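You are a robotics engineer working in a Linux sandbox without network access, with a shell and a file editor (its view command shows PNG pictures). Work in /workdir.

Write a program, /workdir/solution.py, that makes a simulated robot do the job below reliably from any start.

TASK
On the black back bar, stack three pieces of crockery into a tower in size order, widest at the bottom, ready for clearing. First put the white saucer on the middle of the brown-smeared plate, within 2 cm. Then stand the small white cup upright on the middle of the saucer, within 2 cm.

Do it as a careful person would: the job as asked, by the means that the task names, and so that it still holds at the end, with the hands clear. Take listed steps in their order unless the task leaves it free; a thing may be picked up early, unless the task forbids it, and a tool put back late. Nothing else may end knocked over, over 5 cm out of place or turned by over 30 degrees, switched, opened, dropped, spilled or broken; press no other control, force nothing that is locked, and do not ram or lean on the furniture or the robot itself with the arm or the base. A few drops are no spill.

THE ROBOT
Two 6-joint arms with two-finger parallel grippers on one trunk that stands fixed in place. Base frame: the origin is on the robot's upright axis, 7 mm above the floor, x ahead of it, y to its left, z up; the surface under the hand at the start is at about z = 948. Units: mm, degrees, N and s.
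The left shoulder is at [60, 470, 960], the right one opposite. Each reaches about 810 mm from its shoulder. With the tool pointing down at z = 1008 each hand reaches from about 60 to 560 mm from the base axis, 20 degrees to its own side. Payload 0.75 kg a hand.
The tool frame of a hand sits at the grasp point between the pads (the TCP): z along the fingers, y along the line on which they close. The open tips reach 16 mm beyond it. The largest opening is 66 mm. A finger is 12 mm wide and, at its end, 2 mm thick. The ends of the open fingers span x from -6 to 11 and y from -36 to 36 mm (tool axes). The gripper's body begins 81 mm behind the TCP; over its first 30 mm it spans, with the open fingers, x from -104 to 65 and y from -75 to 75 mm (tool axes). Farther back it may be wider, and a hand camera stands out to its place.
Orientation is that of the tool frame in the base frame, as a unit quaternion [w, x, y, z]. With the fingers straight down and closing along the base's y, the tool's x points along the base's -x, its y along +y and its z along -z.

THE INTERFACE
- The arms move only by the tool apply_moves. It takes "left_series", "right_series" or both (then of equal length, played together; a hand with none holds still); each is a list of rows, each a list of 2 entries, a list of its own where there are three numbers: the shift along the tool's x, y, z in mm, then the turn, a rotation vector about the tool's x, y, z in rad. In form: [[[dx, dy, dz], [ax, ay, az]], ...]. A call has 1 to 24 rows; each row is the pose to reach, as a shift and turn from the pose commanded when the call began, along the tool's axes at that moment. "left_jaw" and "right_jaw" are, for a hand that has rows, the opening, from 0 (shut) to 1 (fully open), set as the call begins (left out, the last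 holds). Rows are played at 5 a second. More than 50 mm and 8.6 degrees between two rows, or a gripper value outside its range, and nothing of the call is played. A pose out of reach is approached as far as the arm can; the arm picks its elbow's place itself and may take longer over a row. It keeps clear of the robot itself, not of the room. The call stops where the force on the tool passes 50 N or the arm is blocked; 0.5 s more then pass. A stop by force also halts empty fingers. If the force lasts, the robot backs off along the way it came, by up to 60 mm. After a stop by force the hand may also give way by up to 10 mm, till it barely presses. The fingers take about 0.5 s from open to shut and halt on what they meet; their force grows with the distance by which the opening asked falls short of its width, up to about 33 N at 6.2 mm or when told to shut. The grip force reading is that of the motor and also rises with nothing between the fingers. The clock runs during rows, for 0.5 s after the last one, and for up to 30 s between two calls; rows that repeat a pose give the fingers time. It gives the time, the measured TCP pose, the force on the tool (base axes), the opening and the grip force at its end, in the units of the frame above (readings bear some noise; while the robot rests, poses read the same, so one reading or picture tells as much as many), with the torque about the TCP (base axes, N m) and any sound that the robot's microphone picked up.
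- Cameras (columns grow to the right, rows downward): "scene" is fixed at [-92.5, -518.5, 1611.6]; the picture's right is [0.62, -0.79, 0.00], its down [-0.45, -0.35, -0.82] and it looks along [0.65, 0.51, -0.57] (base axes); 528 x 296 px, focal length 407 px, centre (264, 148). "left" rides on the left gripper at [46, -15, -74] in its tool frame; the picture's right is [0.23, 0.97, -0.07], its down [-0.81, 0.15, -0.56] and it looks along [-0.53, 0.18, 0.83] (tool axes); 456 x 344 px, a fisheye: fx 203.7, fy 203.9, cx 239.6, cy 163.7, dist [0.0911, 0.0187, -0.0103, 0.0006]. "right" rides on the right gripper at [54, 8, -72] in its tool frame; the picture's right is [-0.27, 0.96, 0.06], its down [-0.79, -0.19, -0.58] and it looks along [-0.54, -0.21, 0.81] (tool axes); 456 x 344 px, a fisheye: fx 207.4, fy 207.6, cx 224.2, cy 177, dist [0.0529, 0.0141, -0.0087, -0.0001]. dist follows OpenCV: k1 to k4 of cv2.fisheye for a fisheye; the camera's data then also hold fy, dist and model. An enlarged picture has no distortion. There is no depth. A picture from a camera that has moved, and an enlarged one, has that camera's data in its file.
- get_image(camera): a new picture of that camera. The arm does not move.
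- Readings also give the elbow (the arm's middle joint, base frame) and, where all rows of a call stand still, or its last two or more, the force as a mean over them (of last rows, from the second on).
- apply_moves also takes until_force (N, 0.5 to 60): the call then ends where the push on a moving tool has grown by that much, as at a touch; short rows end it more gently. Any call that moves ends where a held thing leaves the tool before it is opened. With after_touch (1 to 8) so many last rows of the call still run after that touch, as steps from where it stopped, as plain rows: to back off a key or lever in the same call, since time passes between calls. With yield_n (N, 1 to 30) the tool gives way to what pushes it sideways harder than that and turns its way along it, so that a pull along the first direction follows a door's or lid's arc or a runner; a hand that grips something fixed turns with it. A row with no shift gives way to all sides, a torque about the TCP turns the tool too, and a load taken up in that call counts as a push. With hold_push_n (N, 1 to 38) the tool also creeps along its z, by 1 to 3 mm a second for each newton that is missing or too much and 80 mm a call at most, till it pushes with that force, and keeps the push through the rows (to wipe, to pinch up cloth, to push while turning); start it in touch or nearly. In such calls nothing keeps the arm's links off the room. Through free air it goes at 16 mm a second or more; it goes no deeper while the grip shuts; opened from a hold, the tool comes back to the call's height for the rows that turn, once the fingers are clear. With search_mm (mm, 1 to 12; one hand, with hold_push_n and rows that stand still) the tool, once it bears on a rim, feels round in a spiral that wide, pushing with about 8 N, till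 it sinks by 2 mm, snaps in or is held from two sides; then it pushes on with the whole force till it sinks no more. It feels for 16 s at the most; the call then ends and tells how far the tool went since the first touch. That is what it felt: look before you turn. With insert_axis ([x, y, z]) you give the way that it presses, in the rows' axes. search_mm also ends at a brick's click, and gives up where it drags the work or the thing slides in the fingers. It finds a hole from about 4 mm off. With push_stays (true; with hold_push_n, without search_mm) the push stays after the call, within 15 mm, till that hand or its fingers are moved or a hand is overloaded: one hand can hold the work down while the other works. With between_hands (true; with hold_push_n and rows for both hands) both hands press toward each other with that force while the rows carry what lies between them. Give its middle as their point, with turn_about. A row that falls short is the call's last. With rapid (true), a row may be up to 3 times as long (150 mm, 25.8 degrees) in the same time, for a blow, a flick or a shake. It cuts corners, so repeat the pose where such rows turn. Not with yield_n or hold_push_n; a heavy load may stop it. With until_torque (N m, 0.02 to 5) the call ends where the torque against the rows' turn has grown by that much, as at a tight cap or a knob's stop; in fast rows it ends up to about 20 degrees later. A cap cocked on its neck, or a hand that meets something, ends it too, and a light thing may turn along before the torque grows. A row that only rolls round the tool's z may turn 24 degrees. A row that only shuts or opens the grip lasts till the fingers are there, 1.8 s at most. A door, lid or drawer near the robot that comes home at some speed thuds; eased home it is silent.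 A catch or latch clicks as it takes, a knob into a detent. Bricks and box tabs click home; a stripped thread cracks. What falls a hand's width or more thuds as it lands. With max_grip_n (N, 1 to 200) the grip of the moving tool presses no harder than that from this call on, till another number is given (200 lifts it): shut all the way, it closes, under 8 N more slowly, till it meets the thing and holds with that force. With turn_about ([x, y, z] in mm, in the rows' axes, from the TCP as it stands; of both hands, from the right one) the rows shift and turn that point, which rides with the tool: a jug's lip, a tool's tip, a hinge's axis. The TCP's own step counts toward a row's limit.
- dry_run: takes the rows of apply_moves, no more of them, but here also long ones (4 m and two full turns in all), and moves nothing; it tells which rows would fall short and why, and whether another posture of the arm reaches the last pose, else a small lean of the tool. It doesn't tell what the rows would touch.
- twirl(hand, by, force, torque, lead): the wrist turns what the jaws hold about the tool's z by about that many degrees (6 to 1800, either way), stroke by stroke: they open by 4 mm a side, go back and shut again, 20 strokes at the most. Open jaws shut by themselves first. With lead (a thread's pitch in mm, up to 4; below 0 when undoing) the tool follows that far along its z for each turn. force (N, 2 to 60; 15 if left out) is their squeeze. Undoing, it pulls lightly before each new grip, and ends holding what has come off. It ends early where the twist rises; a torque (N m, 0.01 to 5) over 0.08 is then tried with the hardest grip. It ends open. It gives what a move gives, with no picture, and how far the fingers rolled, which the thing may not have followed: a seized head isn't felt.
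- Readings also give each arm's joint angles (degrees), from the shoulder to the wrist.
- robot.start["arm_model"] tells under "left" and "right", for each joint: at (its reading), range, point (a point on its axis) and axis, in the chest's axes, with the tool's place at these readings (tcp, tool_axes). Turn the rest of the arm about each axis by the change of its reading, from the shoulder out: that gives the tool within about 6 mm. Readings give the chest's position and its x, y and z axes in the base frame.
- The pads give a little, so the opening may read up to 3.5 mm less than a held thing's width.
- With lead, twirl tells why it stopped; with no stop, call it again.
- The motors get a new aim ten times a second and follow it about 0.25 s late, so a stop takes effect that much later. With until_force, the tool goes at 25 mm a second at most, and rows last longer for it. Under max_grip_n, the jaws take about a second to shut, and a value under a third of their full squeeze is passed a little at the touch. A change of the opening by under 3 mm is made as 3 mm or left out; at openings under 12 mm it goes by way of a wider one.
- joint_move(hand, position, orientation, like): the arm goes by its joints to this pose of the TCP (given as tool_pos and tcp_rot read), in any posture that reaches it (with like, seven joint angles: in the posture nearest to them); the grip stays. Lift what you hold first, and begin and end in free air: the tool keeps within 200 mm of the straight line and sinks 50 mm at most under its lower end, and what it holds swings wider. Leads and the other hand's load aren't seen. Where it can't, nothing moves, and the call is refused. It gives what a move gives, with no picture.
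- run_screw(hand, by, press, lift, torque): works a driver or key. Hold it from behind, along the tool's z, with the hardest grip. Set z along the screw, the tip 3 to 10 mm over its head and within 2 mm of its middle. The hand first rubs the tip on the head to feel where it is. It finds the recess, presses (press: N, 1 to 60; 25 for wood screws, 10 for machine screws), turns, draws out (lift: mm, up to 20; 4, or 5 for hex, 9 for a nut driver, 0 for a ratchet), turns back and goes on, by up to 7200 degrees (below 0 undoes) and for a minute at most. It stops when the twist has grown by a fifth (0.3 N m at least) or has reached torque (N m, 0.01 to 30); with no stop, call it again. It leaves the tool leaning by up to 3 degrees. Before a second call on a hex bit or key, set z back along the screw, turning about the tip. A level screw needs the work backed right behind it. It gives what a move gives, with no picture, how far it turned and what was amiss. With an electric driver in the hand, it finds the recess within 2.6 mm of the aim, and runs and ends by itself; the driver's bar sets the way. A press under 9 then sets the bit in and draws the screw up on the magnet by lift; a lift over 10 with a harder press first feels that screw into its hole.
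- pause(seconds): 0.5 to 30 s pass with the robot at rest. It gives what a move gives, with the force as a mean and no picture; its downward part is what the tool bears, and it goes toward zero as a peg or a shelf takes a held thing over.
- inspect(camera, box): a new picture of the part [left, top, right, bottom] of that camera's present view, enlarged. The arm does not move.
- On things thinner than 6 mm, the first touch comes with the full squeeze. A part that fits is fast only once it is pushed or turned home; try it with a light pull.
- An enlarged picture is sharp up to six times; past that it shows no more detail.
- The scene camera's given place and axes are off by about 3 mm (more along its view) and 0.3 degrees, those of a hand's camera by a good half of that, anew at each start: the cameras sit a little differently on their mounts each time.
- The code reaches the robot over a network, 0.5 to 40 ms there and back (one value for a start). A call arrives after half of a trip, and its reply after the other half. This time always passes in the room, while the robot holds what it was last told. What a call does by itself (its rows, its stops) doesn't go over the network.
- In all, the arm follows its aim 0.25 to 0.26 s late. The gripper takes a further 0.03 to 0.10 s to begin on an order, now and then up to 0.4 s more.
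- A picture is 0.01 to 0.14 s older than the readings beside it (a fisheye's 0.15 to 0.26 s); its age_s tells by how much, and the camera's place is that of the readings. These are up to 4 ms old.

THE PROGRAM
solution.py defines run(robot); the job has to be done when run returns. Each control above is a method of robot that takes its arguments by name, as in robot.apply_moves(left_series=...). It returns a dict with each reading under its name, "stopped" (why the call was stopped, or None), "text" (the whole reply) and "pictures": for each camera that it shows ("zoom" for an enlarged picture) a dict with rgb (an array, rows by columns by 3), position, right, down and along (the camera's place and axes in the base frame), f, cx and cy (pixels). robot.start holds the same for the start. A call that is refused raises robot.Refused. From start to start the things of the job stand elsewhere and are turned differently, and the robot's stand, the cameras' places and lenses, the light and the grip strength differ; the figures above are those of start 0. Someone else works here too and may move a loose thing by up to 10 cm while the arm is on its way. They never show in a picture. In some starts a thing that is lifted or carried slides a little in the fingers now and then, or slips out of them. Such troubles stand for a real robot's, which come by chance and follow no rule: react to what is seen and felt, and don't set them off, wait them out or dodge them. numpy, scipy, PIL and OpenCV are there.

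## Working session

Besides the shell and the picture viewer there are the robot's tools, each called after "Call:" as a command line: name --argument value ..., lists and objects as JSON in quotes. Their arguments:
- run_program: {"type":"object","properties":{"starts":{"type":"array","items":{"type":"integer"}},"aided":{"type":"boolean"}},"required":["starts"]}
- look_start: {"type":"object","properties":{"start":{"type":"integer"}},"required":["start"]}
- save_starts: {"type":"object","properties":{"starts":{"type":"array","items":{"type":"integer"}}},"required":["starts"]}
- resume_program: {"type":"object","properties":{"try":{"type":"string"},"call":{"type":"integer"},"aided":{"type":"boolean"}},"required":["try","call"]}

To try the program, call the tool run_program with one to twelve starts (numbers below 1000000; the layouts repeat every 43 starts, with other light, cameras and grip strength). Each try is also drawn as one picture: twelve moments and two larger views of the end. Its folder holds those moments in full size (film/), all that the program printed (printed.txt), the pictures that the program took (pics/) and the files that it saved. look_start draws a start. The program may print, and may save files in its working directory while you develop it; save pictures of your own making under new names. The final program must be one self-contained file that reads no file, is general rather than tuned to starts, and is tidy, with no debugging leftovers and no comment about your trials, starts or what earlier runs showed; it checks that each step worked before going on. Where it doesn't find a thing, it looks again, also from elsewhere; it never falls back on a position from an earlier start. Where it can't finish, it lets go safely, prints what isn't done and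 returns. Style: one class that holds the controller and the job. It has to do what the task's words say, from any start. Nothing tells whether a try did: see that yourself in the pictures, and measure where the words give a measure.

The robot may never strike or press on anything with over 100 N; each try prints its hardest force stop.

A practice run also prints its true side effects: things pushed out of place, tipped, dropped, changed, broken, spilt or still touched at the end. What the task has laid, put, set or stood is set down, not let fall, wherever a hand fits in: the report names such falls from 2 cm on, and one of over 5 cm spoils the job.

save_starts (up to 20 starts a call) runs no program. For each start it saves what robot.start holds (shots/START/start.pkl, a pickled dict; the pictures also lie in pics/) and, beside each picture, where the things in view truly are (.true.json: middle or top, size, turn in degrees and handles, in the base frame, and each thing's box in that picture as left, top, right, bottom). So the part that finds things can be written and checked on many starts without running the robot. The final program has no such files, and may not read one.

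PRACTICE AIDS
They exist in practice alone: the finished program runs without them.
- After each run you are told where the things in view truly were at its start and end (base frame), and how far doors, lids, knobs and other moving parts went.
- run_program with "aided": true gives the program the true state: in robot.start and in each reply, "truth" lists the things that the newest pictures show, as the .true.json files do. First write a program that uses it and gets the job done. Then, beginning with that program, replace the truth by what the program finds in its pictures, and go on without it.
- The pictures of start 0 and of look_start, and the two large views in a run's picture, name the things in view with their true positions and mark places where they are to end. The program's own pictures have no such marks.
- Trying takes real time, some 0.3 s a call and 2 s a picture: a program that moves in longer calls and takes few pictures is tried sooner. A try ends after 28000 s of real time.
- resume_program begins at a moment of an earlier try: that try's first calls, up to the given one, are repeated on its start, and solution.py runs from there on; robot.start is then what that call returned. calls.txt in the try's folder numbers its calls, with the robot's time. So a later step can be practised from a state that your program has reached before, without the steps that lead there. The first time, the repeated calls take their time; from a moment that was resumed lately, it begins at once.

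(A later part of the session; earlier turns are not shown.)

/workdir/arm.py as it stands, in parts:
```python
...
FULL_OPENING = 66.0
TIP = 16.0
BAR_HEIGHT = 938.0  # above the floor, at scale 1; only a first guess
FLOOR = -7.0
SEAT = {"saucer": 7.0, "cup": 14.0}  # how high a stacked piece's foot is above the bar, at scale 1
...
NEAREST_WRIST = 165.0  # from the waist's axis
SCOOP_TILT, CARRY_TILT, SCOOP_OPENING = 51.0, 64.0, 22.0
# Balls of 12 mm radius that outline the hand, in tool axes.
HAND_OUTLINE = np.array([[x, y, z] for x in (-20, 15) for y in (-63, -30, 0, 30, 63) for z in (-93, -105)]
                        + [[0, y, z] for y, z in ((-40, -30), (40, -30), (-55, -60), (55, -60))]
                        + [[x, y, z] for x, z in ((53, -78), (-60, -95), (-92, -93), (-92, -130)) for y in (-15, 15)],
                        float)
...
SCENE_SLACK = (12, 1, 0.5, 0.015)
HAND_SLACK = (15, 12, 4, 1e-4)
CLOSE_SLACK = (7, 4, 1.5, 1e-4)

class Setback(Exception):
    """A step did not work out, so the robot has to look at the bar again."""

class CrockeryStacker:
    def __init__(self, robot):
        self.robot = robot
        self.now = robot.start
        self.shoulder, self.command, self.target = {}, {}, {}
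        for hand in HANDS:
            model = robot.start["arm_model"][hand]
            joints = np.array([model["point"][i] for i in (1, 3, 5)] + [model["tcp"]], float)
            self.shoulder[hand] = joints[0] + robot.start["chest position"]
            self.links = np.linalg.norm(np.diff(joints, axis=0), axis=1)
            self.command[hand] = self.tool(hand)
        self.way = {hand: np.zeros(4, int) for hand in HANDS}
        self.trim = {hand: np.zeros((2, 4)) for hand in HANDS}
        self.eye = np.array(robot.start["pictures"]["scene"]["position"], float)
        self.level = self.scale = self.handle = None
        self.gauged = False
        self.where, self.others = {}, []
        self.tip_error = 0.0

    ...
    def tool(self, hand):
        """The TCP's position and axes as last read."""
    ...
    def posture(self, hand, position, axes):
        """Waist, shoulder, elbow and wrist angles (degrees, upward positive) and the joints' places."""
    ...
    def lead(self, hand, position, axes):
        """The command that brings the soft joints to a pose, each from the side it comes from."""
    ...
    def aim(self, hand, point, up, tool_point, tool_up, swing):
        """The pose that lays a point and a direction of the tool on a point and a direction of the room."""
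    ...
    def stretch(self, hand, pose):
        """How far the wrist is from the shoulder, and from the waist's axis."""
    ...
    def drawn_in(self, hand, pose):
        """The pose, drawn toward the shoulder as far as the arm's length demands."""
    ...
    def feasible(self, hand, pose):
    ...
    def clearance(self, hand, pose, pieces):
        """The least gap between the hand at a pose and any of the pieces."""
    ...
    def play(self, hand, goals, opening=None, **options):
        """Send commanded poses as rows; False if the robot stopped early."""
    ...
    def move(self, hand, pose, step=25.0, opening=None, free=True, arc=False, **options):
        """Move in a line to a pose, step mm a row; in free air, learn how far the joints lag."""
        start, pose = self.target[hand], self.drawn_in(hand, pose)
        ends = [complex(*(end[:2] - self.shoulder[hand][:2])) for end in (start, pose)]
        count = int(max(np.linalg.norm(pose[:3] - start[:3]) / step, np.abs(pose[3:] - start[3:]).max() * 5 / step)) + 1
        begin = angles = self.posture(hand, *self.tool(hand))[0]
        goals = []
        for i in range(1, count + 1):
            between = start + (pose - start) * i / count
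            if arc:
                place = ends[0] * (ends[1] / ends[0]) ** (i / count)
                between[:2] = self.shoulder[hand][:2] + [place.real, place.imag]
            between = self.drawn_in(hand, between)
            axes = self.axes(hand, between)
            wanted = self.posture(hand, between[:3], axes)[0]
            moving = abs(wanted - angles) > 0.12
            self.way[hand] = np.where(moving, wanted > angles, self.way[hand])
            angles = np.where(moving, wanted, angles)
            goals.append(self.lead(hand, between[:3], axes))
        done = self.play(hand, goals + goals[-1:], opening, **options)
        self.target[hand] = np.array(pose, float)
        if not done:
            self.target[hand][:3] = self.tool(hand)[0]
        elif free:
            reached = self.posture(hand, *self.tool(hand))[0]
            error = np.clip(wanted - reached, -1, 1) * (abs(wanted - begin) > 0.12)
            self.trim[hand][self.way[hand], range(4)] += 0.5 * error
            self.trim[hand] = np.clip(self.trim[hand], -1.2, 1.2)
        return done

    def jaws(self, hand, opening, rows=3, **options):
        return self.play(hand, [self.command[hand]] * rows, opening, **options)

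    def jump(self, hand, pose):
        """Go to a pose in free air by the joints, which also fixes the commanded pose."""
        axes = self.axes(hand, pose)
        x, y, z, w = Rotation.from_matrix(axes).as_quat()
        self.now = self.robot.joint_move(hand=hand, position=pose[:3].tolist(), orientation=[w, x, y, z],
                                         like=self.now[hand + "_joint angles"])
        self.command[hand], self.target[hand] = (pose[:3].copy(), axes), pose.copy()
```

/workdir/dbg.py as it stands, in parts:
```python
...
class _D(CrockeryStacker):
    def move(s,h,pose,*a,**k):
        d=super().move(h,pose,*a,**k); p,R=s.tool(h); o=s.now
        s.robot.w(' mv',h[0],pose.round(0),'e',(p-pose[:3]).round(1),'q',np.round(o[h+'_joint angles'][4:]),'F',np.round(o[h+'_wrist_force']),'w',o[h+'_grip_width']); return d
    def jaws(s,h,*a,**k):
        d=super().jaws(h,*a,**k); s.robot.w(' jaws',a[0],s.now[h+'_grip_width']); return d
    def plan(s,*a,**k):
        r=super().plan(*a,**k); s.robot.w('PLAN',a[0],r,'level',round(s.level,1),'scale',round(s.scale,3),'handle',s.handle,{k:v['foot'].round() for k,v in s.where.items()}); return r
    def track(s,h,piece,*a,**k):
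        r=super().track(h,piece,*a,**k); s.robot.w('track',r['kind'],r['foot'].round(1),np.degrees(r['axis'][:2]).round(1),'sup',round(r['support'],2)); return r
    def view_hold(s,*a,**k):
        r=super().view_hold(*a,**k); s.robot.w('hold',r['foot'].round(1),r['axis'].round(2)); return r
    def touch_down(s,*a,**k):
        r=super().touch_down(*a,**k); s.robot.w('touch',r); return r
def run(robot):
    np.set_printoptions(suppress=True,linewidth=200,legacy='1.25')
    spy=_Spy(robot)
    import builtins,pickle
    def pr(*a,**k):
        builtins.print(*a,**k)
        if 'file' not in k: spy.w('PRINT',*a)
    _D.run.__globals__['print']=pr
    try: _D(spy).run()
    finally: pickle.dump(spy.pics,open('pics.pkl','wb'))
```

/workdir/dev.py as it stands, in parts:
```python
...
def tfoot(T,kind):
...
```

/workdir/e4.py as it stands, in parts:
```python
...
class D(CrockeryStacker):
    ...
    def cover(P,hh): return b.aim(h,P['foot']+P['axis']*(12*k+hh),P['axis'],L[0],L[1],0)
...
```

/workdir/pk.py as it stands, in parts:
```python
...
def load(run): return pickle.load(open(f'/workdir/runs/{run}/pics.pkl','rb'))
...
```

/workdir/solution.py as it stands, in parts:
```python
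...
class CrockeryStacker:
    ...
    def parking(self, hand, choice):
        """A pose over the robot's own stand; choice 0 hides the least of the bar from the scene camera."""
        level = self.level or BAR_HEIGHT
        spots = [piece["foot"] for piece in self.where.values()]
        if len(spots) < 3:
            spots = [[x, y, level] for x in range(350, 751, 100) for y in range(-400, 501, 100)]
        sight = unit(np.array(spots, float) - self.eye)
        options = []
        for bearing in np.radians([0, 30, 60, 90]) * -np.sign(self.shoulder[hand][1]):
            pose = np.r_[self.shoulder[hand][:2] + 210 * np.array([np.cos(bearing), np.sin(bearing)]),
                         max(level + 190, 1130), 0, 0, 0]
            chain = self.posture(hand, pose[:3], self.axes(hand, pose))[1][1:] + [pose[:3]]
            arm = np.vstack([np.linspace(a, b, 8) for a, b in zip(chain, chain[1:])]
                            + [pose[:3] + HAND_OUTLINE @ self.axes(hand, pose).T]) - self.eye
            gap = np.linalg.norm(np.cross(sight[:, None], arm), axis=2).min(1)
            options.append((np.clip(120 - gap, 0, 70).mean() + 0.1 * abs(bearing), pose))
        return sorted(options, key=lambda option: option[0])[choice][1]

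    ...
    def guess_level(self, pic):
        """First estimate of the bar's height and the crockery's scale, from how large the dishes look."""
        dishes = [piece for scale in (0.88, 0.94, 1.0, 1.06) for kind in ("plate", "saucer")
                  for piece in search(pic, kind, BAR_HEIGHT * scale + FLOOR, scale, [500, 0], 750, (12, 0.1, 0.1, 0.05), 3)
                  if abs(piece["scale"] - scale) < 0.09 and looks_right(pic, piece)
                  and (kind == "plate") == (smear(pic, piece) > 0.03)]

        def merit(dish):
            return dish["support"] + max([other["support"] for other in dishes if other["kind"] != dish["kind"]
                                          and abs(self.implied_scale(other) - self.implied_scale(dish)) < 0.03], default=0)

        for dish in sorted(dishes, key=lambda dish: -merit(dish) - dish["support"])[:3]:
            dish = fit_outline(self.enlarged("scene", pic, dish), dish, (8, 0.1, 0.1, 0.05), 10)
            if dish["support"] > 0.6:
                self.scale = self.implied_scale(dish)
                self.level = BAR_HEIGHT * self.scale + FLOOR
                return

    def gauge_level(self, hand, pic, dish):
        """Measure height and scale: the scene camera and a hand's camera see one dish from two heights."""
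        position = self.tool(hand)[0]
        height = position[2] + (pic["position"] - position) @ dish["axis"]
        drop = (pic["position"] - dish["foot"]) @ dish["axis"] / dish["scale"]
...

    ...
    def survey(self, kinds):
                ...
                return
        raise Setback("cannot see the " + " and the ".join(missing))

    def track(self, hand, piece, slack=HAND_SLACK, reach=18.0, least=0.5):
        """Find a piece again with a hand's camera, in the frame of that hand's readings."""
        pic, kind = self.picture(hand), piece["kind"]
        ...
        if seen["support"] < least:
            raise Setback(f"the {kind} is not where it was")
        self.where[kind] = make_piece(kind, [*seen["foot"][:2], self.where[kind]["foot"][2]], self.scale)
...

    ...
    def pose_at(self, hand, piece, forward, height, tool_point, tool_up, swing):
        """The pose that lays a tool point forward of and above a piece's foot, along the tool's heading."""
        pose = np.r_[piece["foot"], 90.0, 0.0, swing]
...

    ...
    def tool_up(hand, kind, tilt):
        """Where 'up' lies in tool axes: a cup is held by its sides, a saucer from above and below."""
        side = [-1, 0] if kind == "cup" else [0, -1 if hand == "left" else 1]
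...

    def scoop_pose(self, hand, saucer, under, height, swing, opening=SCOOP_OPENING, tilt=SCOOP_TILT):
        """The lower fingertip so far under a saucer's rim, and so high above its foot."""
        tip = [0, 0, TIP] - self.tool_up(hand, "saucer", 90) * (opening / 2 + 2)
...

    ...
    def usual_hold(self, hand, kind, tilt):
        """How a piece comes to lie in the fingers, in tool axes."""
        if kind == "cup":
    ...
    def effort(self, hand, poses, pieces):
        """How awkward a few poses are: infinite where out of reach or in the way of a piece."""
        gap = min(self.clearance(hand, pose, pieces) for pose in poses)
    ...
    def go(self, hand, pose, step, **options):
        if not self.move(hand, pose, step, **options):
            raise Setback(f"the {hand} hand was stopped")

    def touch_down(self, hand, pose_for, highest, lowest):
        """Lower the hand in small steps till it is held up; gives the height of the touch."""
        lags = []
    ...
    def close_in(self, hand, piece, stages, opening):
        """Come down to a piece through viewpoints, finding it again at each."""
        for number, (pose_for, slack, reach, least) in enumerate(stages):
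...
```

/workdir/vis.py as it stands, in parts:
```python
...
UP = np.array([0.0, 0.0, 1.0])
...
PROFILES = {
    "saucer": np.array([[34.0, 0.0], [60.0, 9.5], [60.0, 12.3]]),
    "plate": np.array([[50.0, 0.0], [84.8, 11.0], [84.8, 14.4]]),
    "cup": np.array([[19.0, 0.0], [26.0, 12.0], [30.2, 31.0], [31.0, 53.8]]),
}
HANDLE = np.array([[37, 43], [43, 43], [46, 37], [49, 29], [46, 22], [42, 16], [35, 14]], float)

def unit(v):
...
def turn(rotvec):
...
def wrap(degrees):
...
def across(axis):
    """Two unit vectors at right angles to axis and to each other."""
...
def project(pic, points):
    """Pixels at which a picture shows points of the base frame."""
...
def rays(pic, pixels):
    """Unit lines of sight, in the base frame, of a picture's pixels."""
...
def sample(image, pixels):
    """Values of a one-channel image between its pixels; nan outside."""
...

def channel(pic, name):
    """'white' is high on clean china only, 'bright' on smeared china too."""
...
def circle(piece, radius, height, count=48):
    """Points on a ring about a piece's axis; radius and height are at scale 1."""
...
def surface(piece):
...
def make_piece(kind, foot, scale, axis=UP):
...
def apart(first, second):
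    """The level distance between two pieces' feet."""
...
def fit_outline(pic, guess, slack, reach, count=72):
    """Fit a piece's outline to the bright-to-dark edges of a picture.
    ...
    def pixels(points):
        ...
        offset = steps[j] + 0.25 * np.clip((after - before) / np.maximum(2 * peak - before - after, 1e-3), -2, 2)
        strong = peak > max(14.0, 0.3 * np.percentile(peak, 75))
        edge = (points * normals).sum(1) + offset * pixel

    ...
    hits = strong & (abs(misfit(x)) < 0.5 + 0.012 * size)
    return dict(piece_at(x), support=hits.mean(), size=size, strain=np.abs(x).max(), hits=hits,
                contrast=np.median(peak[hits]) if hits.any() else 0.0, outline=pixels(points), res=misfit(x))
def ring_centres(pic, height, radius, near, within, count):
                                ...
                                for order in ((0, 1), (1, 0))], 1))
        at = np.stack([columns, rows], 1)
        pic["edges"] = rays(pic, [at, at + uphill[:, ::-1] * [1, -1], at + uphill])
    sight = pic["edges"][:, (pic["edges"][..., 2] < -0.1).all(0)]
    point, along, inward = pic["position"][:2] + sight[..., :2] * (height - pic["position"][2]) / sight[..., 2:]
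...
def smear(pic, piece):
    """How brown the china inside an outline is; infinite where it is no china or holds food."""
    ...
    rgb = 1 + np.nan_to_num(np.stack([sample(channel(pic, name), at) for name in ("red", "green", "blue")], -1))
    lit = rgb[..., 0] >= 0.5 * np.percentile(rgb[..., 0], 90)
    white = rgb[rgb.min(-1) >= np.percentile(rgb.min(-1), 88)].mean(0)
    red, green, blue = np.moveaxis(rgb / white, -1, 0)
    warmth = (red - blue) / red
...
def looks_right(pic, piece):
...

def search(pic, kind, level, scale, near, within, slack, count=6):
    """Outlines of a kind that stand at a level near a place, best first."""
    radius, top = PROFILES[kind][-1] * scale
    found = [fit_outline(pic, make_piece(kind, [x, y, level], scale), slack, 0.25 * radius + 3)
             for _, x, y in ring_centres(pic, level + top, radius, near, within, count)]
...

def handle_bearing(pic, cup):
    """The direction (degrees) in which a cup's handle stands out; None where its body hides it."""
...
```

View /workdir/pics/m.png

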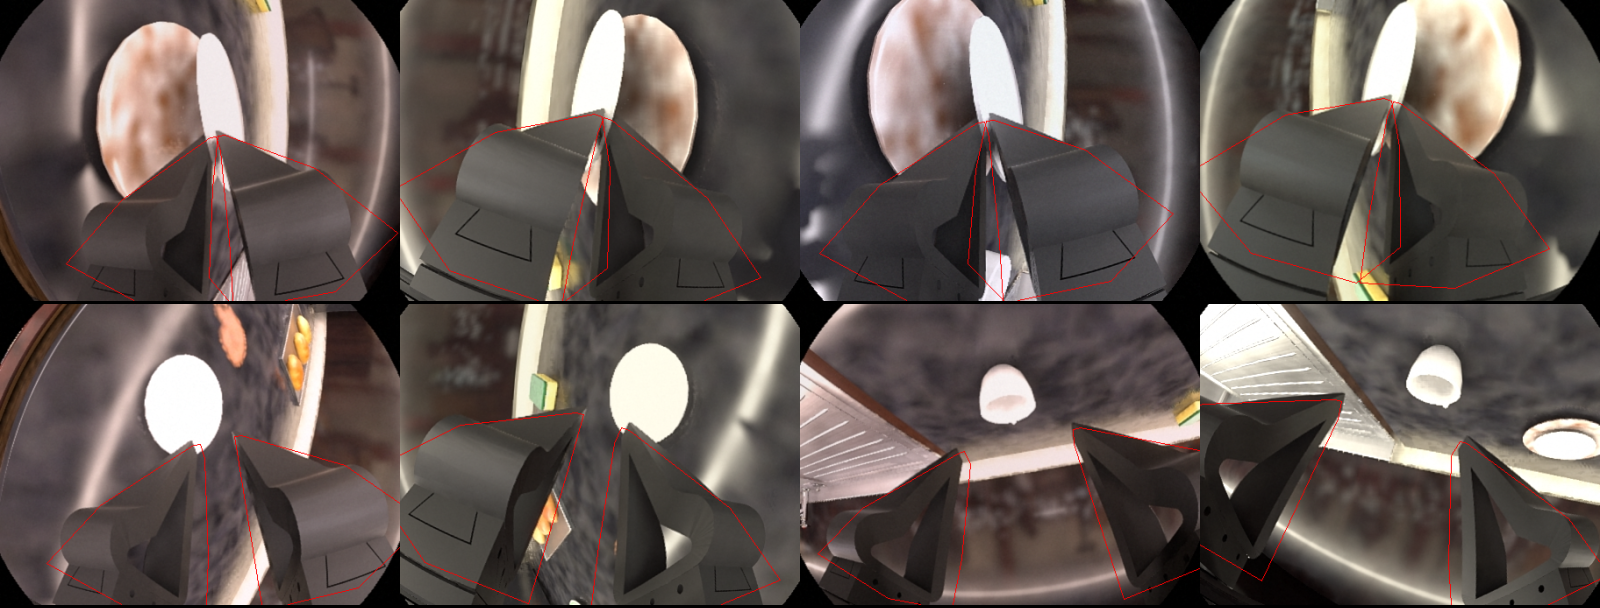

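```bash
cd /workdir && python3 - <<'E'
v=open('vis.py').read()
v=v.replace('''def channel(pic, name):''','''def hide(pic, bodies):
    """Mark the parts of a picture that convex bodies, given by their corners, cover."""
    mask = np.zeros(np.shape(pic["rgb"])[:2], np.uint8)
    for corners in bodies:
        ahead = corners[(corners - pic["position"]) @ pic["along"] > 2]
        if len(ahead) > 2:
            cv2.fillConvexPoly(mask, cv2.convexHull(np.clip(project(pic, ahead), -2e4, 2e4).astype(np.int32)), 1)
    return dict(pic, hidden=cv2.dilate(mask, np.ones((11, 11))).astype(np.float32))


def in_sight(pic, pixels):
    return sample(pic.get("hidden", 0 * channel(pic, "red")), pixels) < 0.5


def channel(pic, name):''')
v=v.replace('''        strong = peak > max(14.0, 0.3 * np.percentile(peak, 75))
''','''        shown = in_sight(pic, pixels(points))
        strong = peak > max(10.0, 0.2 * np.percentile(peak, 75))
        strong &= shown & in_sight(pic, pixels(points + normals * offset[:, None] * pixel))
''')
v=v.replace('support=hits.mean(),','support=hits.sum() / max(shown.sum(), 0.55 * count),')
v=v.replace('''    lit = rgb[..., 0] >= 0.5 * np.percentile(rgb[..., 0], 90)
    white = rgb[rgb.min(-1) >= np.percentile(rgb.min(-1), 88)].mean(0)
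''','''    shown = in_sight(pic, at)
    if shown.mean() < 0.1:
        return np.inf
    lit = shown & (rgb[..., 0] >= 0.5 * np.percentile(rgb[shown, 0], 90))
    white = rgb[shown & (rgb.min(-1) >= np.percentile(rgb[shown].min(-1), 88))].mean(0)
''')
v=v.replace('''        at = np.stack([columns, rows], 1)
        pic["edges"] = rays(pic, [at, at + uphill[:, ::-1] * [1, -1], at + uphill])
''','''        at = np.stack([columns, rows], 1)
        pic["edges"] = rays(pic, [at, at + uphill[:, ::-1] * [1, -1], at + uphill])[:, in_sight(pic, at)]
''')
v=v.replace('''def handle_bearing''','''def find_rim(pic, kind, base, within):
    """Where a piece's rim shows best if the piece rests on or against another one, china on china."""
    a, b = across(base["axis"])
    radius, top = PROFILES[kind][-1]
    image = channel(pic, "white")
    t = np.arange(40)[:, None] * 2 * np.pi / 40
    spokes = np.cos(t) * a + np.sin(t) * b
    centre = np.zeros(2)
    coarse = 1.25 if kind == "cup" else 3.0
    for extent, step in ((within, coarse), (coarse, coarse / 4)):
        line = np.arange(-extent, extent + step / 2, step)
        shifts = centre + np.stack(np.meshgrid(line, line), -1).reshape(-1, 2)
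        offset = np.linalg.norm(shifts, axis=1, keepdims=True) + 1e-6
        rise, lean = (np.interp(offset, RESTS[kind][:, 0], RESTS[kind][:, i]) for i in (1, 2))
        feet = base["foot"] + base["scale"] * (shifts @ [a, b] + rise * base["axis"])
        axes = unit(base["axis"] + np.tan(np.radians(lean)) * (shifts @ [a, b]) / offset)
        out = unit(spokes - (axes @ spokes.T / (axes @ base["axis"])[:, None])[..., None] * base["axis"])

        def ring(extra):
            return sample(image, project(pic, (feet + base["scale"] * top * axes)[:, None] + base["scale"] * (radius + extra) * out))

        if kind == "cup":
            lip = ring(-1.5)
            contrast = np.minimum(lip - ring(-5.0), 2 * (lip - ring(2.0)) + 0.04 * lip) / (lip + 20) / 0.08
        else:
            inside = ring(-1.0 - 0.7 * step)
            contrast = (inside - ring(1.5 + 0.7 * step)) / (inside + 60) / 0.08
        scores = np.clip(np.nan_to_num(contrast), -1, 1).mean(1)
        best = np.argmax(scores)
        centre = shifts[best]
    return dict(make_piece(kind, feet[best], base["scale"], axes[best]), support=scores[best])


def handle_bearing''')
v=v.replace('''HANDLE = ''','''# How a piece rests off the middle of the one below it: (offset, height of its foot, outward lean in degrees).
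RESTS = {
    "saucer": np.array([[16, 7, 0], [40, 10, -5], [60, 13, -10], [80, 13, -6], [95, 10, 14], [115, 7, 12], [145, 2, 4]], float),
    "cup": np.array([[10, 7, 0], [20, 8.5, -4], [35, 11, -10], [60, 12, -10]], float),
}
HANDLE = ''')
open('vis.py','w').write(v)
E
cat > t8.py <<'E'
from dev import *
from vis import *
import pk,sys,os
for run in sorted(glob.glob('runs/'+(sys.argv[1] if len(sys.argv)>1 else '010')+'*')):
    run=os.path.basename(run); last=None
    for p in pk.load(run):
        if p['cam']!='scene' or not p['zoom']: continue
        T=p['T']; pic=p['pic']; k=T['used plate']['size'][0]/170
        pl=fit_outline(pic,make_piece('plate',tfoot(T,'plate'),k),(12,1,.5,.015),15)
        if pl['support']<0.55: continue
        key=[T[n]['centre'] for n in T]
        if key==last: continue
        last=key; t=time.time()
        s=find_rim(pic,'saucer',pl,36); s2=fit_outline(pic,s,(4,1,1,1e-4),4)
        base=s2 if s['support']>.5 else dict(pl,foot=pl['foot']+UP*7)
        c=find_rim(pic,'cup',base,45)
        print(run,p['n'],'pl %.2f'%pl['support'],'| s %.2f %.2f'%(s['support'],s2['support']),(s['foot']-pl['foot'])[:2].round(1),(s2['foot']-pl['foot'])[:2].round(1),(tfoot(T,'saucer')-tfoot(T,'plate'))[:2].round(),'sm %.2f'%smear(pic,s2),'| c %.2f'%c['support'],(c['foot']-pl['foot'])[:2].round(1),(tfoot(T,'cup')-tfoot(T,'plate'))[:2].round(1),'%.1f'%(time.time()-t))
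E
python3 t8.py
```

```text
010_start0 7 pl 0.92 | s 0.38 0.11 [29. 32.] [30.4 34.1] [-23. 379.] sm 0.21 | c 0.04 [30.2 42.9] [ 215.1 -135.9] 0.1
010_start0 59 pl 0.99 | s 1.00 1.00 [-5.3  0. ] [-4.1  1.7] [-3.  2.] sm 0.01 | c 0.05 [13.5  7.2] [ 215.1 -135.9] 0.1
010_start0 70 pl 0.99 | s 1.00 1.00 [-6.  0.] [-4.1  1.7] [-3.  2.] sm 0.01 | c 0.04 [-38.   20.5] [ 209.1 -216.9] 0.1
010_start0 106 pl 0.88 | s 0.80 0.81 [-6.1  0. ] [-4.2  1.7] [-3.  2.] sm 0.04 | c 1.00 [ 3.2 -1.8] [ 4.3 -0.8] 0.1
010_start1 7 pl 0.99 | s 0.37 0.21 [21.7 23.1] [20.7 22. ] [-133.  301.] sm 0.19 | c -0.00 [ 18.7 -16. ] [   0.3 -158.1] 0.1
010_start1 55 pl 0.99 | s 1.00 1.00 [8.2 8.2] [9.5 8.1] [10.  8.] sm 0.01 | c 0.12 [-16.1  43.5] [   0.3 -158.1] 0.1
010_start1 87 pl 0.99 | s 0.74 0.78 [ 9.7 10.4] [9.5 8.3] [10.  8.] sm 0.03 | c 1.00 [5.1 6. ] [5.1 6.9] 0.1
010_start10 7 pl 0.92 | s 0.37 0.19 [12.5 13.3] [12.5 12.2] [-126.  330.] sm 0.15 | c 0.07 [30.4 31.9] [  13.1 -240.2] 0.1
010_start10 54 pl 0.60 | s 0.35 0.18 [20.2 -7.5] [21.4 -9.1] [-42. 117.] sm 0.19 | c 0.11 [-9.6 24.6] [-89.3 -58.1] 0.1
010_start10 88 pl 0.86 | s 0.29 0.07 [29.7 37.9] [28.7 36.4] [-47. 123.] sm 0.15 | c 1.00 [ -9. -14.] [-3.7 -2.5] 0.1
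010_start15 8 pl 0.90 | s 0.37 0.21 [-28.  -35.6] [-25.8 -33.8] [ -2. 189.] sm 0.19 | c 0.04 [10.7  2.2] [  -6.4 -340.4] 0.1
010_start15 54 pl 0.97 | s 1.00 1.00 [ 0.8 -3.7] [ 2.6 -1.8] [ 3. -1.] sm 0.01 | c 0.17 [-41.8 -42.8] [  -6.4 -340.4] 0.1
010_start15 86 pl 0.83 | s 0.83 0.78 [ 3. -3.] [ 2.3 -2.4] [ 3. -1.] sm 0.03 | c 1.00 [-4.3  1.7] [-3.   3.2] 0.1
010_start24 7 pl 1.00 | s 0.41 0.18 [21.3 -4.8] [20.6 -5.6] [-33. 239.] sm 0.26 | c -0.03 [-40.1  28.7] [ -71.7 -251.4] 0.1
010_start24 55 pl 1.00 | s 1.00 1.00 [ 5.5 -6.2] [ 6.6 -4.4] [ 7. -4.] sm 0.01 | c 0.06 [-33.7 -41. ] [ -71.7 -251.4] 0.1
010_start24 91 pl 1.00 | s 0.74 0.78 [ 5.5 -3.4] [ 6.6 -4.4] [ 7. -4.] sm 0.08 | c 1.00 [2.  2.3] [3.  1.7] 0.1
010_start26 6 pl 1.00 | s 0.30 0.17 [ -1.5 -32.9] [ -1.5 -32.4] [-170.  259.] sm 0.24 | c -0.01 [ 34.5 -16.2] [-195.8 -236.5] 0.1
010_start26 51 pl 0.76 | s 0.29 0.17 [-30.6 -21.4] [-28.3 -21.6] [60.  7.] sm 0.39 | c 0.17 [36.7 -1.9] [-195.8 -236.5] 0.1
010_start3 7 pl 1.00 | s 0.36 0.24 [ 8.8 15.6] [ 9.2 14. ] [ 84. 259.] sm 0.14 | c 0.02 [37.2 31.9] [ -11.6 -267. ] 0.1
010_start3 41 pl 0.99 | s 0.37 0.25 [ 9.5 15.6] [10.4 13.4] [ 105. -119.] sm 0.15 | c -0.00 [37.5 31. ] [ -11.6 -267. ] 0.1
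010_start3 91 pl 0.97 | s 1.00 1.00 [ 0.  -1.3] [1.4 0.4] [1. 1.] sm 0.00 | c 0.04 [-37.4 -35.5] [ -11.6 -267. ] 0.1
010_start3 108 pl 0.99 | s 1.00 1.00 [ 0.  -1.3] [1.4 0.4] [1. 1.] sm 0.00 | c 0.04 [-37.1 -35.3] [  71.4 -258. ] 0.1
010_start3 144 pl 0.88 | s 0.77 0.79 [ 0. -2.] [1.1 0.2] [1. 1.] sm 0.02 | c 1.00 [-3.1 -0.6] [-1.7 -0.7] 0.1
010_start31 6 pl 0.94 | s 0.36 0.24 [19.3 16.3] [17.9 16.7] [-232.  122.] sm 0.27 | c 0.06 [ 39.9 -22.6] [ -53.  -236.8] 0.1
010_start31 54 pl 0.83 | s 0.49 0.35 [13.4 26.7] [12.7 25.4] [ 96. -62.] sm 0.26 | c 0.03 [ 13.  -43.4] [ -53.  -236.8] 0.1
010_start31 84 pl 0.76 | s 0.31 0.17 [14.8 25.2] [13.6 25.4] [ 96. -62.] sm 0.21 | c 0.36 [-24.2  27.2] [-7.1  6. ] 0.1
010_start4 6 pl 0.94 | s 0.40 0.25 [ 7.6 32.6] [ 6.7 30.5] [-124.  217.] sm 0.22 | c 0.05 [  0.6 -35.9] [-162.  -199.4] 0.1
010_start4 53 pl 0.99 | s 1.00 0.99 [ 6.3 -1.4] [ 8.1 -1.1] [ 9. -2.] sm 0.01 | c 0.05 [-31.5  40.7] [-161.  -199.4] 0.1
010_start4 88 pl 0.86 | s 0.79 0.76 [ 6.9 -0.7] [ 8.3 -1.5] [ 9. -2.] sm 0.04 | c 1.00 [4.6 4. ] [5.3 4.9] 0.1
010_start5 7 pl 1.00 | s 0.42 0.24 [ 7.  26.3] [ 6.8 25.3] [ 36. 275.] sm 0.23 | c 0.05 [ 46.5 -34.9] [  93.1 -163.5] 0.1
010_start5 23 pl 1.00 | s 0.39 0.25 [ 7.  26.3] [ 6.6 25.1] [-27. 239.] sm 0.23 | c 0.00 [ 3.9 45.1] [  93.1 -163.5] 0.1
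010_start5 53 pl 1.00 | s 1.00 1.00 [-13.1   7.7] [-11.   9.] [-10.   9.] sm 0.01 | c 0.03 [-52.2  15.4] [  91.1 -163.5] 0.1
010_start7 6 pl 0.99 | s 0.47 0.11 [-37.6  27.3] [-38.7  28.1] [-102.  276.] sm 0.15 | c 0.05 [42.1 43.6] [178.3   7.9] 0.1
010_start7 43 pl 0.86 | s 0.46 0.12 [-38.3  27.3] [-39.   28.1] [114.  39.] sm 0.15 | c -0.01 [28.3 40.9] [188.4   5.3] 0.1
010_start9 6 pl 1.00 | s 0.37 0.17 [ -0.7 -32. ] [ -1.8 -34. ] [-59. 212.] sm 0.20 | c 0.07 [ 13.1 -35.1] [ -15.5 -285.7] 0.1
010_start9 38 pl 0.99 | s 1.00 0.97 [-2.1  9. ] [-1.2 10.1] [-1. 10.] sm 0.01 | c 0.08 [-16.   23.6] [ -15.5 -285.7] 0.1
010_start9 61 pl 0.99 | s 1.00 1.00 [1.4 2.7] [2.8 3.5] [3. 3.] sm 0.01 | c 0.11 [ 44.9 -34.6] [ -18.5 -281.7] 0.1
010_start9 106 pl 0.94 | s 1.00 1.00 [-3.5  4.1] [-2.5  4.8] [-3.  4.] sm 0.01 | c 0.13 [26.5 45.3] [ -20.5 -283.7] 0.1
010_start9 143 pl 0.75 | s 0.92 0.79 [-3.5  6.2] [-2.7  5.1] [-3.  4.] sm 0.05 | c 1.00 [ 0.8 -3.9] [ 0.8 -2.5] 0.1
```

```bash
cd /workdir && grep -B5 -m1 'been moved' runs/010_start{0,3,5}/log.txt | cut -c16-90; cp job.py job_old.py && cat > job.py <<'E'

    def go(self, hand, pose, step, free=True, **options):
        """Move to a pose, in free air again until it is reached; a stop is a setback."""
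        for _ in range(3):
            if not self.move(hand, pose, step, free=free, **options):
                raise Setback(f"the {hand} hand was stopped")
            if not free or np.linalg.norm(self.tool(hand)[0] - self.target[hand][:3]) < 4.5:
                return

    def touch_down(self, hand, pose_for, highest, lowest):
        """Lower the hand in small steps till it is held up; gives the height of the touch."""
        lags = []
        for height in np.arange(highest, lowest - 0.1, -2.0):
            self.go(hand, pose_for(height), 4, free=False)
            lags.append(self.tool(hand)[0][2] - self.target[hand][2])
            if len(lags) > 2 and lags[-1] > max(min(lags) + 2.4, 1.8) and np.diff(lags[-3:]).min() > 0.4:
                break
        return height + lags[-1]

    def parking(self, hand, choice):
        """A pose over the robot's own stand; choice 0 hides the least of the bar from the scene camera."""
        level = self.level or BAR_HEIGHT
        spots = [piece["foot"] for piece in self.where.values()]
        if len(spots) < 3:
            spots = [[x, y, level] for x in range(350, 751, 100) for y in range(-400, 501, 100)]
        sight = unit(np.array(spots, float) - self.eye)
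        options = []
        for bearing in (0, 30, 60, 90):
            pose = self.pose_round(hand, bearing, 210, max(level + 190, 1130), 0)
            chain = self.posture(hand, pose[:3], self.axes(hand, pose))[1][1:] + [pose[:3]]
            arm = np.vstack([np.linspace(a, b, 8) for a, b in zip(chain, chain[1:])]
                            + [pose[:3] + HAND_OUTLINE @ self.axes(hand, pose).T]) - self.eye
            gap = np.linalg.norm(np.cross(sight[:, None], arm), axis=2).min(1)
            options.append((np.clip(130 - gap, 0, 80).mean() + 0.002 * bearing, pose))
        return sorted(options, key=lambda option: option[0])[choice][1]

    def pose_round(self, hand, bearing, radius, height, tilt):
        """A pose so many degrees round the shoulder, from straight ahead toward the robot's middle."""
        angle = np.radians(-bearing if hand == "left" else bearing)
        return np.r_[self.shoulder[hand][:2] + radius * np.array([np.cos(angle), np.sin(angle)]), height, tilt, 0, 0]

    def park(self, hand, choice=0):
        pose, here = self.parking(hand, choice), self.target[hand].copy()
        if self.level is not None and here[2] < self.level + 90:
            here[:3] -= 25 * self.axes(hand, here)[:, 2]
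            self.move(hand, here, 6)
            self.move(hand, np.r_[here[:2], self.level + 130, here[3:]], 15)
        if np.abs(pose - here).max() > 30:
            self.move(hand, pose, 35, opening=FULL_OPENING, arc=True)

    # ---- seeing

    def picture(self, camera, box=None):
        """A new picture or an enlarged part of one, with the hand's own fingers marked."""
        if box is None:
            pic = dict(self.robot.get_image(camera=camera)["pictures"][camera], camera=camera)
        else:
            pic = dict(self.robot.inspect(camera=camera, box=box)["pictures"]["zoom"], camera=camera)
        if camera == "scene":
            return pic
        position, axes = self.tool(camera)
        finger = FINGER + [0, self.now[camera + "_grip_width"] / 2, 0]
        return hide(pic, [position + finger * [1, side, 1] @ axes.T for side in (1, -1)])

    def enlarged(self, pic, piece):
        """A close picture of a piece, with room for a cup's handle or for the tower on a plate."""
        radius, height = {"cup": (54, 35), "saucer": (64, 12), "plate": (50, 70)}[piece["kind"]]
        at = project(pic, np.vstack([surface(piece), circle(piece, radius, height)]))
        margin, size = 0.06 * np.ptp(at, axis=0).max() + 4, np.array(np.shape(pic["rgb"])[1::-1])
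        corner = np.clip(at.min(0) - margin, 0, size - 24)
        return self.picture(pic["camera"], [int(v) for v in (*corner, *np.clip(at.max(0) + margin, corner + 24, size))])

    def guess_level(self, pic):
        """First estimate of the bar's height and the crockery's scale, from how large the dishes look."""
        eye, slack = pic["position"][2], (12, 0.1, 0.1 if pic["camera"] == "scene" else 4, 0.05)
        dishes = [piece for scale in (0.88, 0.94, 1.0, 1.06) for kind in ("plate", "saucer")
                  for piece in search(pic, kind, BAR_HEIGHT * scale + FLOOR, scale, [550, 0], 750, slack, 3)
                  if abs(piece["scale"] - scale) < 0.09 and looks_right(pic, piece)
                  and (kind == "plate") == (smear(pic, piece) > 0.03)]

        def implied_scale(dish):
            ratio = dish["scale"] / (eye - dish["foot"][2])
            return ratio * (eye - FLOOR) / (1 + ratio * BAR_HEIGHT)

        def merit(dish):
            partners = [other["support"] for other in dishes
                        if other["kind"] != dish["kind"] and abs(implied_scale(other) - implied_scale(dish)) < 0.03]
            return 2 * dish["support"] + max(partners, default=0)

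        for dish in sorted(dishes, key=merit, reverse=True)[:3]:
            dish = fit_outline(self.enlarged(pic, dish), dish, slack, 10)
            if dish["support"] > 0.65:
                self.scale = implied_scale(dish)
                self.level = BAR_HEIGHT * self.scale + FLOOR
                self.gauged = pic["camera"] != "scene"
                return

    def gauge_level(self, hand, pic, dish):
        """Measure height and scale: the scene camera and a hand's camera see one dish from two heights."""
        position = self.tool(hand)[0]
        height = position[2] + (pic["position"] - position) @ dish["axis"]
        drop = (pic["position"] - dish["foot"]) @ dish["axis"] / dish["scale"]
        ratio = self.scale / (self.eye[2] - self.level)
        scale = ratio * (self.eye[2] - height) / (1 - ratio * drop)
        self.scale = scale + np.clip(0.5 * (self.scale - scale), -0.015, 0.015)
        level = self.eye[2] - self.scale / ratio
        for piece in self.where.values():
            piece["foot"] = self.eye + (piece["foot"] - self.eye) * (self.eye[2] - level) / (self.eye[2] - self.level)
            piece["scale"] = self.scale
        self.level, self.gauged = level, True

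    def spot(self, pic, kind):
        """Find a piece that stands on the bar and confirm it enlarged; None if it does not show."""
        slack = SCENE_SLACK if pic["camera"] == "scene" else HAND_SLACK
        for piece in search(pic, kind, self.level, self.scale, [550, 0], 750, slack, 12)[:4]:
            if 150 < piece["foot"][0] < 950:
                zoom = self.enlarged(pic, piece)
                piece = fit_outline(zoom, dict(piece, scale=self.scale), slack, 8)
                if piece["support"] > 0.55 and looks_right(zoom, piece):
                    return dict(piece, picture=zoom)
        return None

    def spot_tower(self, plate):
        """What stands on the plate: each piece's offset from the plate's foot."""
        zoom, tower = plate["picture"], {}
        saucer = fit_outline(zoom, find_rim(zoom, "saucer", plate, 39), (4, 1, 1.5, 1e-4), 4)
        if saucer["support"] > 0.55:
            tower["saucer"] = saucer
        cup = find_rim(zoom, "cup", tower.get("saucer", plate), 55)
        if cup["support"] > 0.5:
            tower["cup"] = cup
        return {kind: piece["foot"] - plate["foot"] for kind, piece in tower.items()}

    def spot_leaning(self, pic, plate):
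        """The offset of a saucer that lies across the plate's rim, if one does."""
        saucer = find_rim(pic, "saucer", plate, 150)
        if saucer["support"] > 0.45:
            zoom = self.enlarged(pic, saucer)
            saucer = fit_outline(zoom, saucer, (8, 1, 5, 1e-4), 10)
            if saucer["support"] > 0.6 and looks_right(zoom, saucer):
                return {"saucer": saucer["foot"] - plate["foot"]}
        return {}

    def viewpoints(self):
        """The cameras to look through, one after the other, with the arms placed for each."""
        for choice in range(4):
            for hand in HANDS:
                self.park(hand, choice)
            yield "scene"
        for hand in HANDS:
            self.park(hand)
        for hand in HANDS:
            for bearing in (0, 25, 50):
                self.move(hand, self.pose_round(hand, bearing, 440, (self.level or BAR_HEIGHT) + 200, 55), 35, arc=True)
                yield hand
            self.park(hand)

    def survey(self):
        """Find the three pieces and see how far the tower has got."""
        found, tower = {}, {}
        for camera in self.viewpoints():
            pic = self.picture(camera)
            if self.level is None:
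                self.guess_level(pic)
            if self.level is None:
                continue
            plate = self.spot(pic, "plate")
            if plate:
                found.setdefault("plate", plate)
                tower.update(self.spot_tower(plate))
            for kind in sorted({"saucer", "cup"} - {*found, *tower}):
                piece = self.spot(pic, kind)
                if piece and (kind == "cup" or not plate or apart(piece, plate) > 140 * self.scale):
                    found[kind] = piece
                elif plate and kind == "saucer":
                    tower.update(self.spot_leaning(pic, plate))
            if len({*found, *tower}) == 3:
                break
        if "cup" in found:
            self.handle = handle_bearing(found["cup"]["picture"], found["cup"])
        feet = {kind: piece["foot"] for kind, piece in found.items()}
        self.stood += list(feet.values())
        feet.update({kind: feet["plate"] + offset for kind, offset in tower.items()})
        self.where, self.tower = {kind: make_piece(kind, foot, self.scale) for kind, foot in feet.items()}, tower

    def track(self, hand, piece, slack=HAND_SLACK, reach=18.0, least=0.5):
        """Find a piece again with a hand's camera, in the frame of that hand's readings."""
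        kind = piece["kind"]
        if kind in self.tower:
            plate = self.track(hand, dict(piece, kind="plate", foot=piece["foot"] - self.tower[kind]), slack, reach, 0.4)
            return dict(plate, kind=kind, foot=plate["foot"] + self.tower[kind])
        pic = self.picture(hand)
        if self.load:
            pic = hide(pic, [surface(self.in_room(hand, self.load["hold"]))])
        seen = fit_outline(pic, dict(piece, scale=self.scale), slack, reach)
        if seen["support"] < least + 0.2:
            for rival in search(pic, kind, piece["foot"][2], self.scale, piece["foot"], 140, slack, axis=piece["axis"]):
                if rival["support"] > seen["support"] + 0.1 and rival["strain"] < 3.5 and looks_right(pic, rival):
                    seen = rival
        if seen["support"] < least:
            raise Moved(f"the {kind} is not where it was")
        return dict(seen, picture=pic)

    # ---- poses of the job

    def pose_at(self, hand, piece, forward, height, tool_point, tool_up, swing):
        """The pose that lays a tool point forward of and above a piece's foot, along the tool's heading."""
        pose = np.r_[piece["foot"], 90.0, 0.0, swing]
        for _ in range(4):
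            heading = self.axes(hand, pose)[:, 2] * [1, 1, 0]
            heading = unit(heading - UP * (heading @ piece["axis"]) / piece["axis"][2])
            pose = self.aim(hand, piece["foot"] + forward * heading + height * piece["axis"], piece["axis"],
                            np.array(tool_point, float), tool_up, swing)
        return pose

    def heading(self, hand, pose):
        x, y, _ = self.axes(hand, pose)[:, 2]
        return np.degrees(np.arctan2(y, x))

    @staticmethod
    def tool_up(hand, kind, tilt):
        """Where 'up' lies in tool axes: a cup is held by its sides, a saucer from above and below."""
        side = [-1, 0] if kind == "cup" else [0, -1 if hand == "left" else 1]
        return np.r_[np.sin(np.radians(tilt)) * np.array(side), -np.cos(np.radians(tilt))]

    def scoop_pose(self, hand, saucer, under, height, swing, tilt=SCOOP_TILT):
        """The lower fingertip so far under a saucer's rim, and so high above its foot."""
        tip = [0, 0, TIP] - self.tool_up(hand, "saucer", 90) * (SCOOP_OPENING / 2 + 2)
        forward = under - PROFILES["saucer"][-1, 0] * self.scale
        return self.pose_at(hand, saucer, forward, height, tip, self.tool_up(hand, "saucer", tilt), swing)

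    def level_pose(self, hand, piece, forward, height, tilt, swing, back=1.0):
        """The fingers side by side, pointing at a place forward of and above a piece's foot from so far back."""
        return self.pose_at(hand, piece, forward, height, [0, 0, back], self.tool_up(hand, "cup", tilt), swing)

    def usual_hold(self, hand, kind, tilt):
        """How a piece comes to lie in the fingers, in tool axes."""
        if kind == "cup":
            up = self.tool_up(hand, kind, tilt)
            return make_piece(kind, [0, 0, 1] - up * CUP_GRIP * self.scale, self.scale, up)
        up, inward = self.tool_up(hand, kind, 76.5), self.tool_up(hand, kind, 166.5)
        return make_piece(kind, [0, 0, 4] + (60 * inward - 11 * up) * self.scale, self.scale, up)

    def carry_pose(self, load, place, gap, swing, forward=0.0, tilt=CARRY_TILT):
        """The pose that holds a load over a place, its lowest point so far above the place's foot."""
        hand, hold = load["hand"], load["hold"]
        up = self.tool_up(hand, "saucer", tilt) if hold["kind"] == "saucer" else hold["axis"]
        sag = -((surface(hold) - hold["foot"]) @ up).min()
        return self.pose_at(hand, place, forward, gap + sag, hold["foot"], up, swing)

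    def in_room(self, hand, hold):
        position, axes = self.tool(hand)
        return make_piece(hold["kind"], position + axes @ hold["foot"], self.scale, axes @ hold["axis"])

    def in_tool(self, hand, piece):
        position, axes = self.tool(hand)
        return make_piece(piece["kind"], (piece["foot"] - position) @ axes, self.scale, piece["axis"] @ axes)

    # ---- planning

    def effort(self, hand, poses, pieces):
        """How awkward a few poses are: infinite where out of reach or in the way of a piece."""
        gap = min(self.clearance(hand, pose, pieces) for pose in poses)
        if gap < 3 or not all(self.feasible(hand, pose) for pose in poses):
            return np.inf
        spans, radii = zip(*[self.stretch(hand, pose) for pose in poses])
        return (0.4 * abs(poses[0][5]) + max(0, max(spans) - 560) + 0.5 * max(0, 200 - min(radii))
                + 2 * max(0, 15 - gap))

    def bystanders(self, kind, place=None):
        """The other pieces, without those at a place."""
        return [other for name, other in self.where.items() if name != kind and not (place and apart(other, place) < 40)]

    def handle_effort(self, hand, pose):
        """The cup's handle has to point away from the hand, or in between its fingers."""
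        off = 0.0 if self.handle is None else abs(wrap(self.handle - self.heading(hand, pose)))
        return np.inf if 54 < off < 155 else 2 * np.clip(off - 38, 0, 16)

    def take_effort(self, load, piece, swing):
        hand, tilt, kind = load["hand"], load["tilt"], piece["kind"]
        if kind == "saucer":
            poses, extra = [self.scoop_pose(hand, piece, *stage, swing) for stage in ((14, 0), (-22, 5))], 0.0
        else:
            poses = [self.level_pose(hand, piece, *stage, tilt, swing) for stage in ((0, 30), (-52, 42))]
            extra = self.handle_effort(hand, poses[0]) + abs(tilt - 52)
        return self.effort(hand, poses, self.bystanders(kind)) + extra + 12 * self.failures.count((kind, hand, swing))

    def put_effort(self, load, place, swing):
        hand, kind = load["hand"], load["hold"]["kind"]
        poses = [self.carry_pose(load, place, CARRY_GAP, swing, forward) for forward in (0, -STANDOFF[kind])]
        if kind == "saucer":
            poses.append(self.scoop_pose(hand, place, 5, 16, swing, 48))
        return self.effort(hand, poses, self.bystanders(kind, place))

    def plan(self, piece, place):
        """The easiest way for one hand to bring a piece to a place, or None."""
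        options = []
        for hand in HANDS:
            if max(np.linalg.norm(end["foot"] - self.shoulder[hand]) for end in (piece, place)) > self.links.sum() + 60:
                continue
            for tilt in (50.0, 55.0, 60.0) if piece["kind"] == "cup" else (CARRY_TILT,):
                load = {"hand": hand, "tilt": tilt, "hold": self.usual_hold(hand, piece["kind"], tilt)}
                takes = {swing: self.take_effort(load, piece, swing) for swing in SWINGS}
                puts = {swing: self.put_effort(load, place, swing) for swing in SWINGS}
                options += [dict(load, swing=first, effort=takes[first] + puts[second])
                            for first in SWINGS for second in SWINGS if np.sign(first) == np.sign(second)]
        return min([option for option in options if option["effort"] < np.inf],
                   key=lambda option: option["effort"], default=None)

    def free_spot(self, piece):
        """A bare place among those where the crockery stood, from which a piece can go on to the plate."""
        pic, plate, kind = self.picture("scene"), self.where["plate"], piece["kind"]
        radius = PROFILES[kind][-1, 0]
        bright = channel(pic, "bright")
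        bare = np.nanmedian(sample(bright, project(pic, circle(plate, 110, 0)))) + 50
        low, high = np.min(self.stood, 0), np.max(self.stood, 0)
        spots = [make_piece(kind, [x, y, self.level], self.scale)
                 for x in np.arange(low[0], high[0] + 1, 35) for y in np.arange(low[1], high[1] + 1, 35)]
        for spot in sorted(spots, key=lambda spot: abs(spot["foot"][1]) + 0.5 * spot["foot"][0]):
            roomy = all(apart(spot, other) > radius + PROFILES[other["kind"]][-1, 0] + 35 for other in self.bystanders(kind))
            shade = sample(bright, project(pic, [circle(spot, part * radius, 0) for part in (0.3, 0.7, 1.2)]))
            if roomy and (shade < bare).mean() > 0.9 and self.plan(piece, spot) and self.plan(spot, plate):
                return spot
        raise Setback(f"no hand can bring the {kind} to the plate")

    def route(self, place, standoff):
        """The stops (place, swing, forward) on the load's way to a place, clear of the cup."""
        load = self.load
        hand, start, kind = load["hand"], load["over"], load["hold"]["kind"]
        effort, swing = min((self.put_effort(load, place, swing) + 0.1 * abs(swing - load["swing"]), swing)
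                            for swing in SWINGS if np.sign(swing) == np.sign(load["swing"]))
        swing = swing if effort < np.inf else load["swing"]
        first, last = (complex(*(end["foot"] - self.shoulder[hand])[:2]) for end in (start, place))
        parts = np.linspace(0, 1, int(abs(last - first) / 80) + 2)[1:]
        tall = [other for other in self.bystanders(kind) if other["kind"] == "cup"]
        options = []
        for bulge in (0, -50, 50, -100, 100, -150):
            points = first * (last / first) ** parts
            points *= 1 + bulge * np.sin(np.pi * parts) / abs(points)
            stops = [(dict(place, foot=np.r_[self.shoulder[hand][:2] + [point.real, point.imag], place["foot"][2]]),
                      load["swing"] + (swing - load["swing"]) * part, -standoff * part) for point, part in zip(points, parts)]
            poses = [self.carry_pose(load, stop[0], CARRY_GAP, *stop[1:]) for stop in stops]
            gaps = [self.clearance(hand, pose, tall) if self.feasible(hand, pose) else 0.0 for pose in poses[:-1]]
            gaps += [apart(stop[0], cup) - 110 * self.scale for stop in stops[:-1] for cup in tall]
            options.append((min(gaps + [20.0]), stops))
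        return max(options, key=lambda option: option[0])[1]

    # ---- steps of the job

    def close_in(self, hand, piece, stages, opening):
        """Come down to a piece through viewpoints, finding it again at each."""
        kind = piece["kind"]
        for number, (pose_for, slack, reach, least) in enumerate(stages):
            self.go(hand, pose_for(piece), 12 if number else 30, opening=opening, arc=number == 0)
            seen = self.track(hand, piece, slack, reach, least)
            if apart(seen, piece) > (20 if number else 45):
                raise Moved(f"the {kind} has been moved")
            if number == 0 and kind not in self.tower:
                if kind == "saucer" and not self.gauged and seen["support"] > 0.7:
                    self.gauge_level(hand, seen["picture"], seen)
                if kind == "cup" and self.handle is None:
                    self.handle = handle_bearing(seen["picture"], seen)
            piece = seen
        return piece

    def holds(self):
        hand, kind = self.load["hand"], self.load["hold"]["kind"]
        return self.now[hand + "_grip_width"] > (35 * self.scale if kind == "cup" else 1.2)

    def check_hold(self):
        """Make sure that the load is still in the fingers, and see how a saucer lies there now."""
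        hand, hold = self.load["hand"], self.load["hold"]
        if not self.holds():
            raise Setback(f"the {hold['kind']} is not in the fingers")
        if hold["kind"] == "saucer":
            pic, best = self.picture(hand), 0.4
            for pivot in np.radians([[0, 0, 0], [7, 0, 0], [-7, 0, 0], [0, 14, 0], [0, -14, 0]]):
                guess = make_piece("saucer", turn(pivot) @ hold["foot"], self.scale, turn(pivot) @ hold["axis"])
                seen = fit_outline(pic, self.in_room(hand, guess), (6, 3, 3, 1e-4), 7)
                if seen["support"] > best + 0.1:
                    self.load["hold"], best = self.in_tool(hand, seen), seen["support"]
                if best > 0.7:
                    return

    def take_saucer(self, plan):
        """Slide the lower finger under the saucer's rim, pinch the rim and lift."""
        hand, swing = plan["hand"], plan["swing"]
        saucer = self.close_in(hand, self.where["saucer"], [
            (lambda piece: self.scoop_pose(hand, piece, -22, 105, swing), HAND_SLACK, 22, 0.5),
            (lambda piece: self.scoop_pose(hand, piece, -20, 55, swing), HAND_SLACK, 15, 0.5),
            (lambda piece: self.scoop_pose(hand, piece, -16, 16, swing), CLOSE_SLACK, 8, 0.5)], SCOOP_OPENING)
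        self.tip_error = self.touch_down(hand, lambda height: self.scoop_pose(hand, saucer, -9 - height / 2, height, swing), 10, -10)
        # The pad would catch on the bar, so the tip skims just above it.
        height = self.tip_error + 2.5
        for under in (-7, 0, 6, 12):
            self.go(hand, self.scoop_pose(hand, saucer, under, height, swing), 3, free=False)
            wanted = self.scoop_pose(hand, saucer, under, self.tip_error + 1.5, swing)
            height += 0.7 * np.clip(wanted[2] - self.tool(hand)[0][2], -2, 2)
        self.jaws(hand, 0, 5, max_grip_n=200)
        self.load = dict(plan, origin=saucer, over=saucer)
        self.go(hand, self.carry_pose(self.load, saucer, 2, swing, 6, 58), 4, free=False)

    def take_cup(self, plan):
        """Pass the open fingers round the cup's narrower lower half, then grip its straight upper half."""
        hand, swing, tilt = plan["hand"], plan["swing"], plan["tilt"]
        cup = self.close_in(hand, self.where["cup"], [
            (lambda piece: self.level_pose(hand, piece, 0, 30, 38, swing, 150), HAND_SLACK, 20, 0.55),
            (lambda piece: self.level_pose(hand, piece, 0, 30, 45, swing, 92), HAND_SLACK, 12, 0.5),
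            (lambda piece: self.level_pose(hand, piece, -54, 50, tilt - 3, swing), CLOSE_SLACK, 6, 0.3)], FULL_OPENING)
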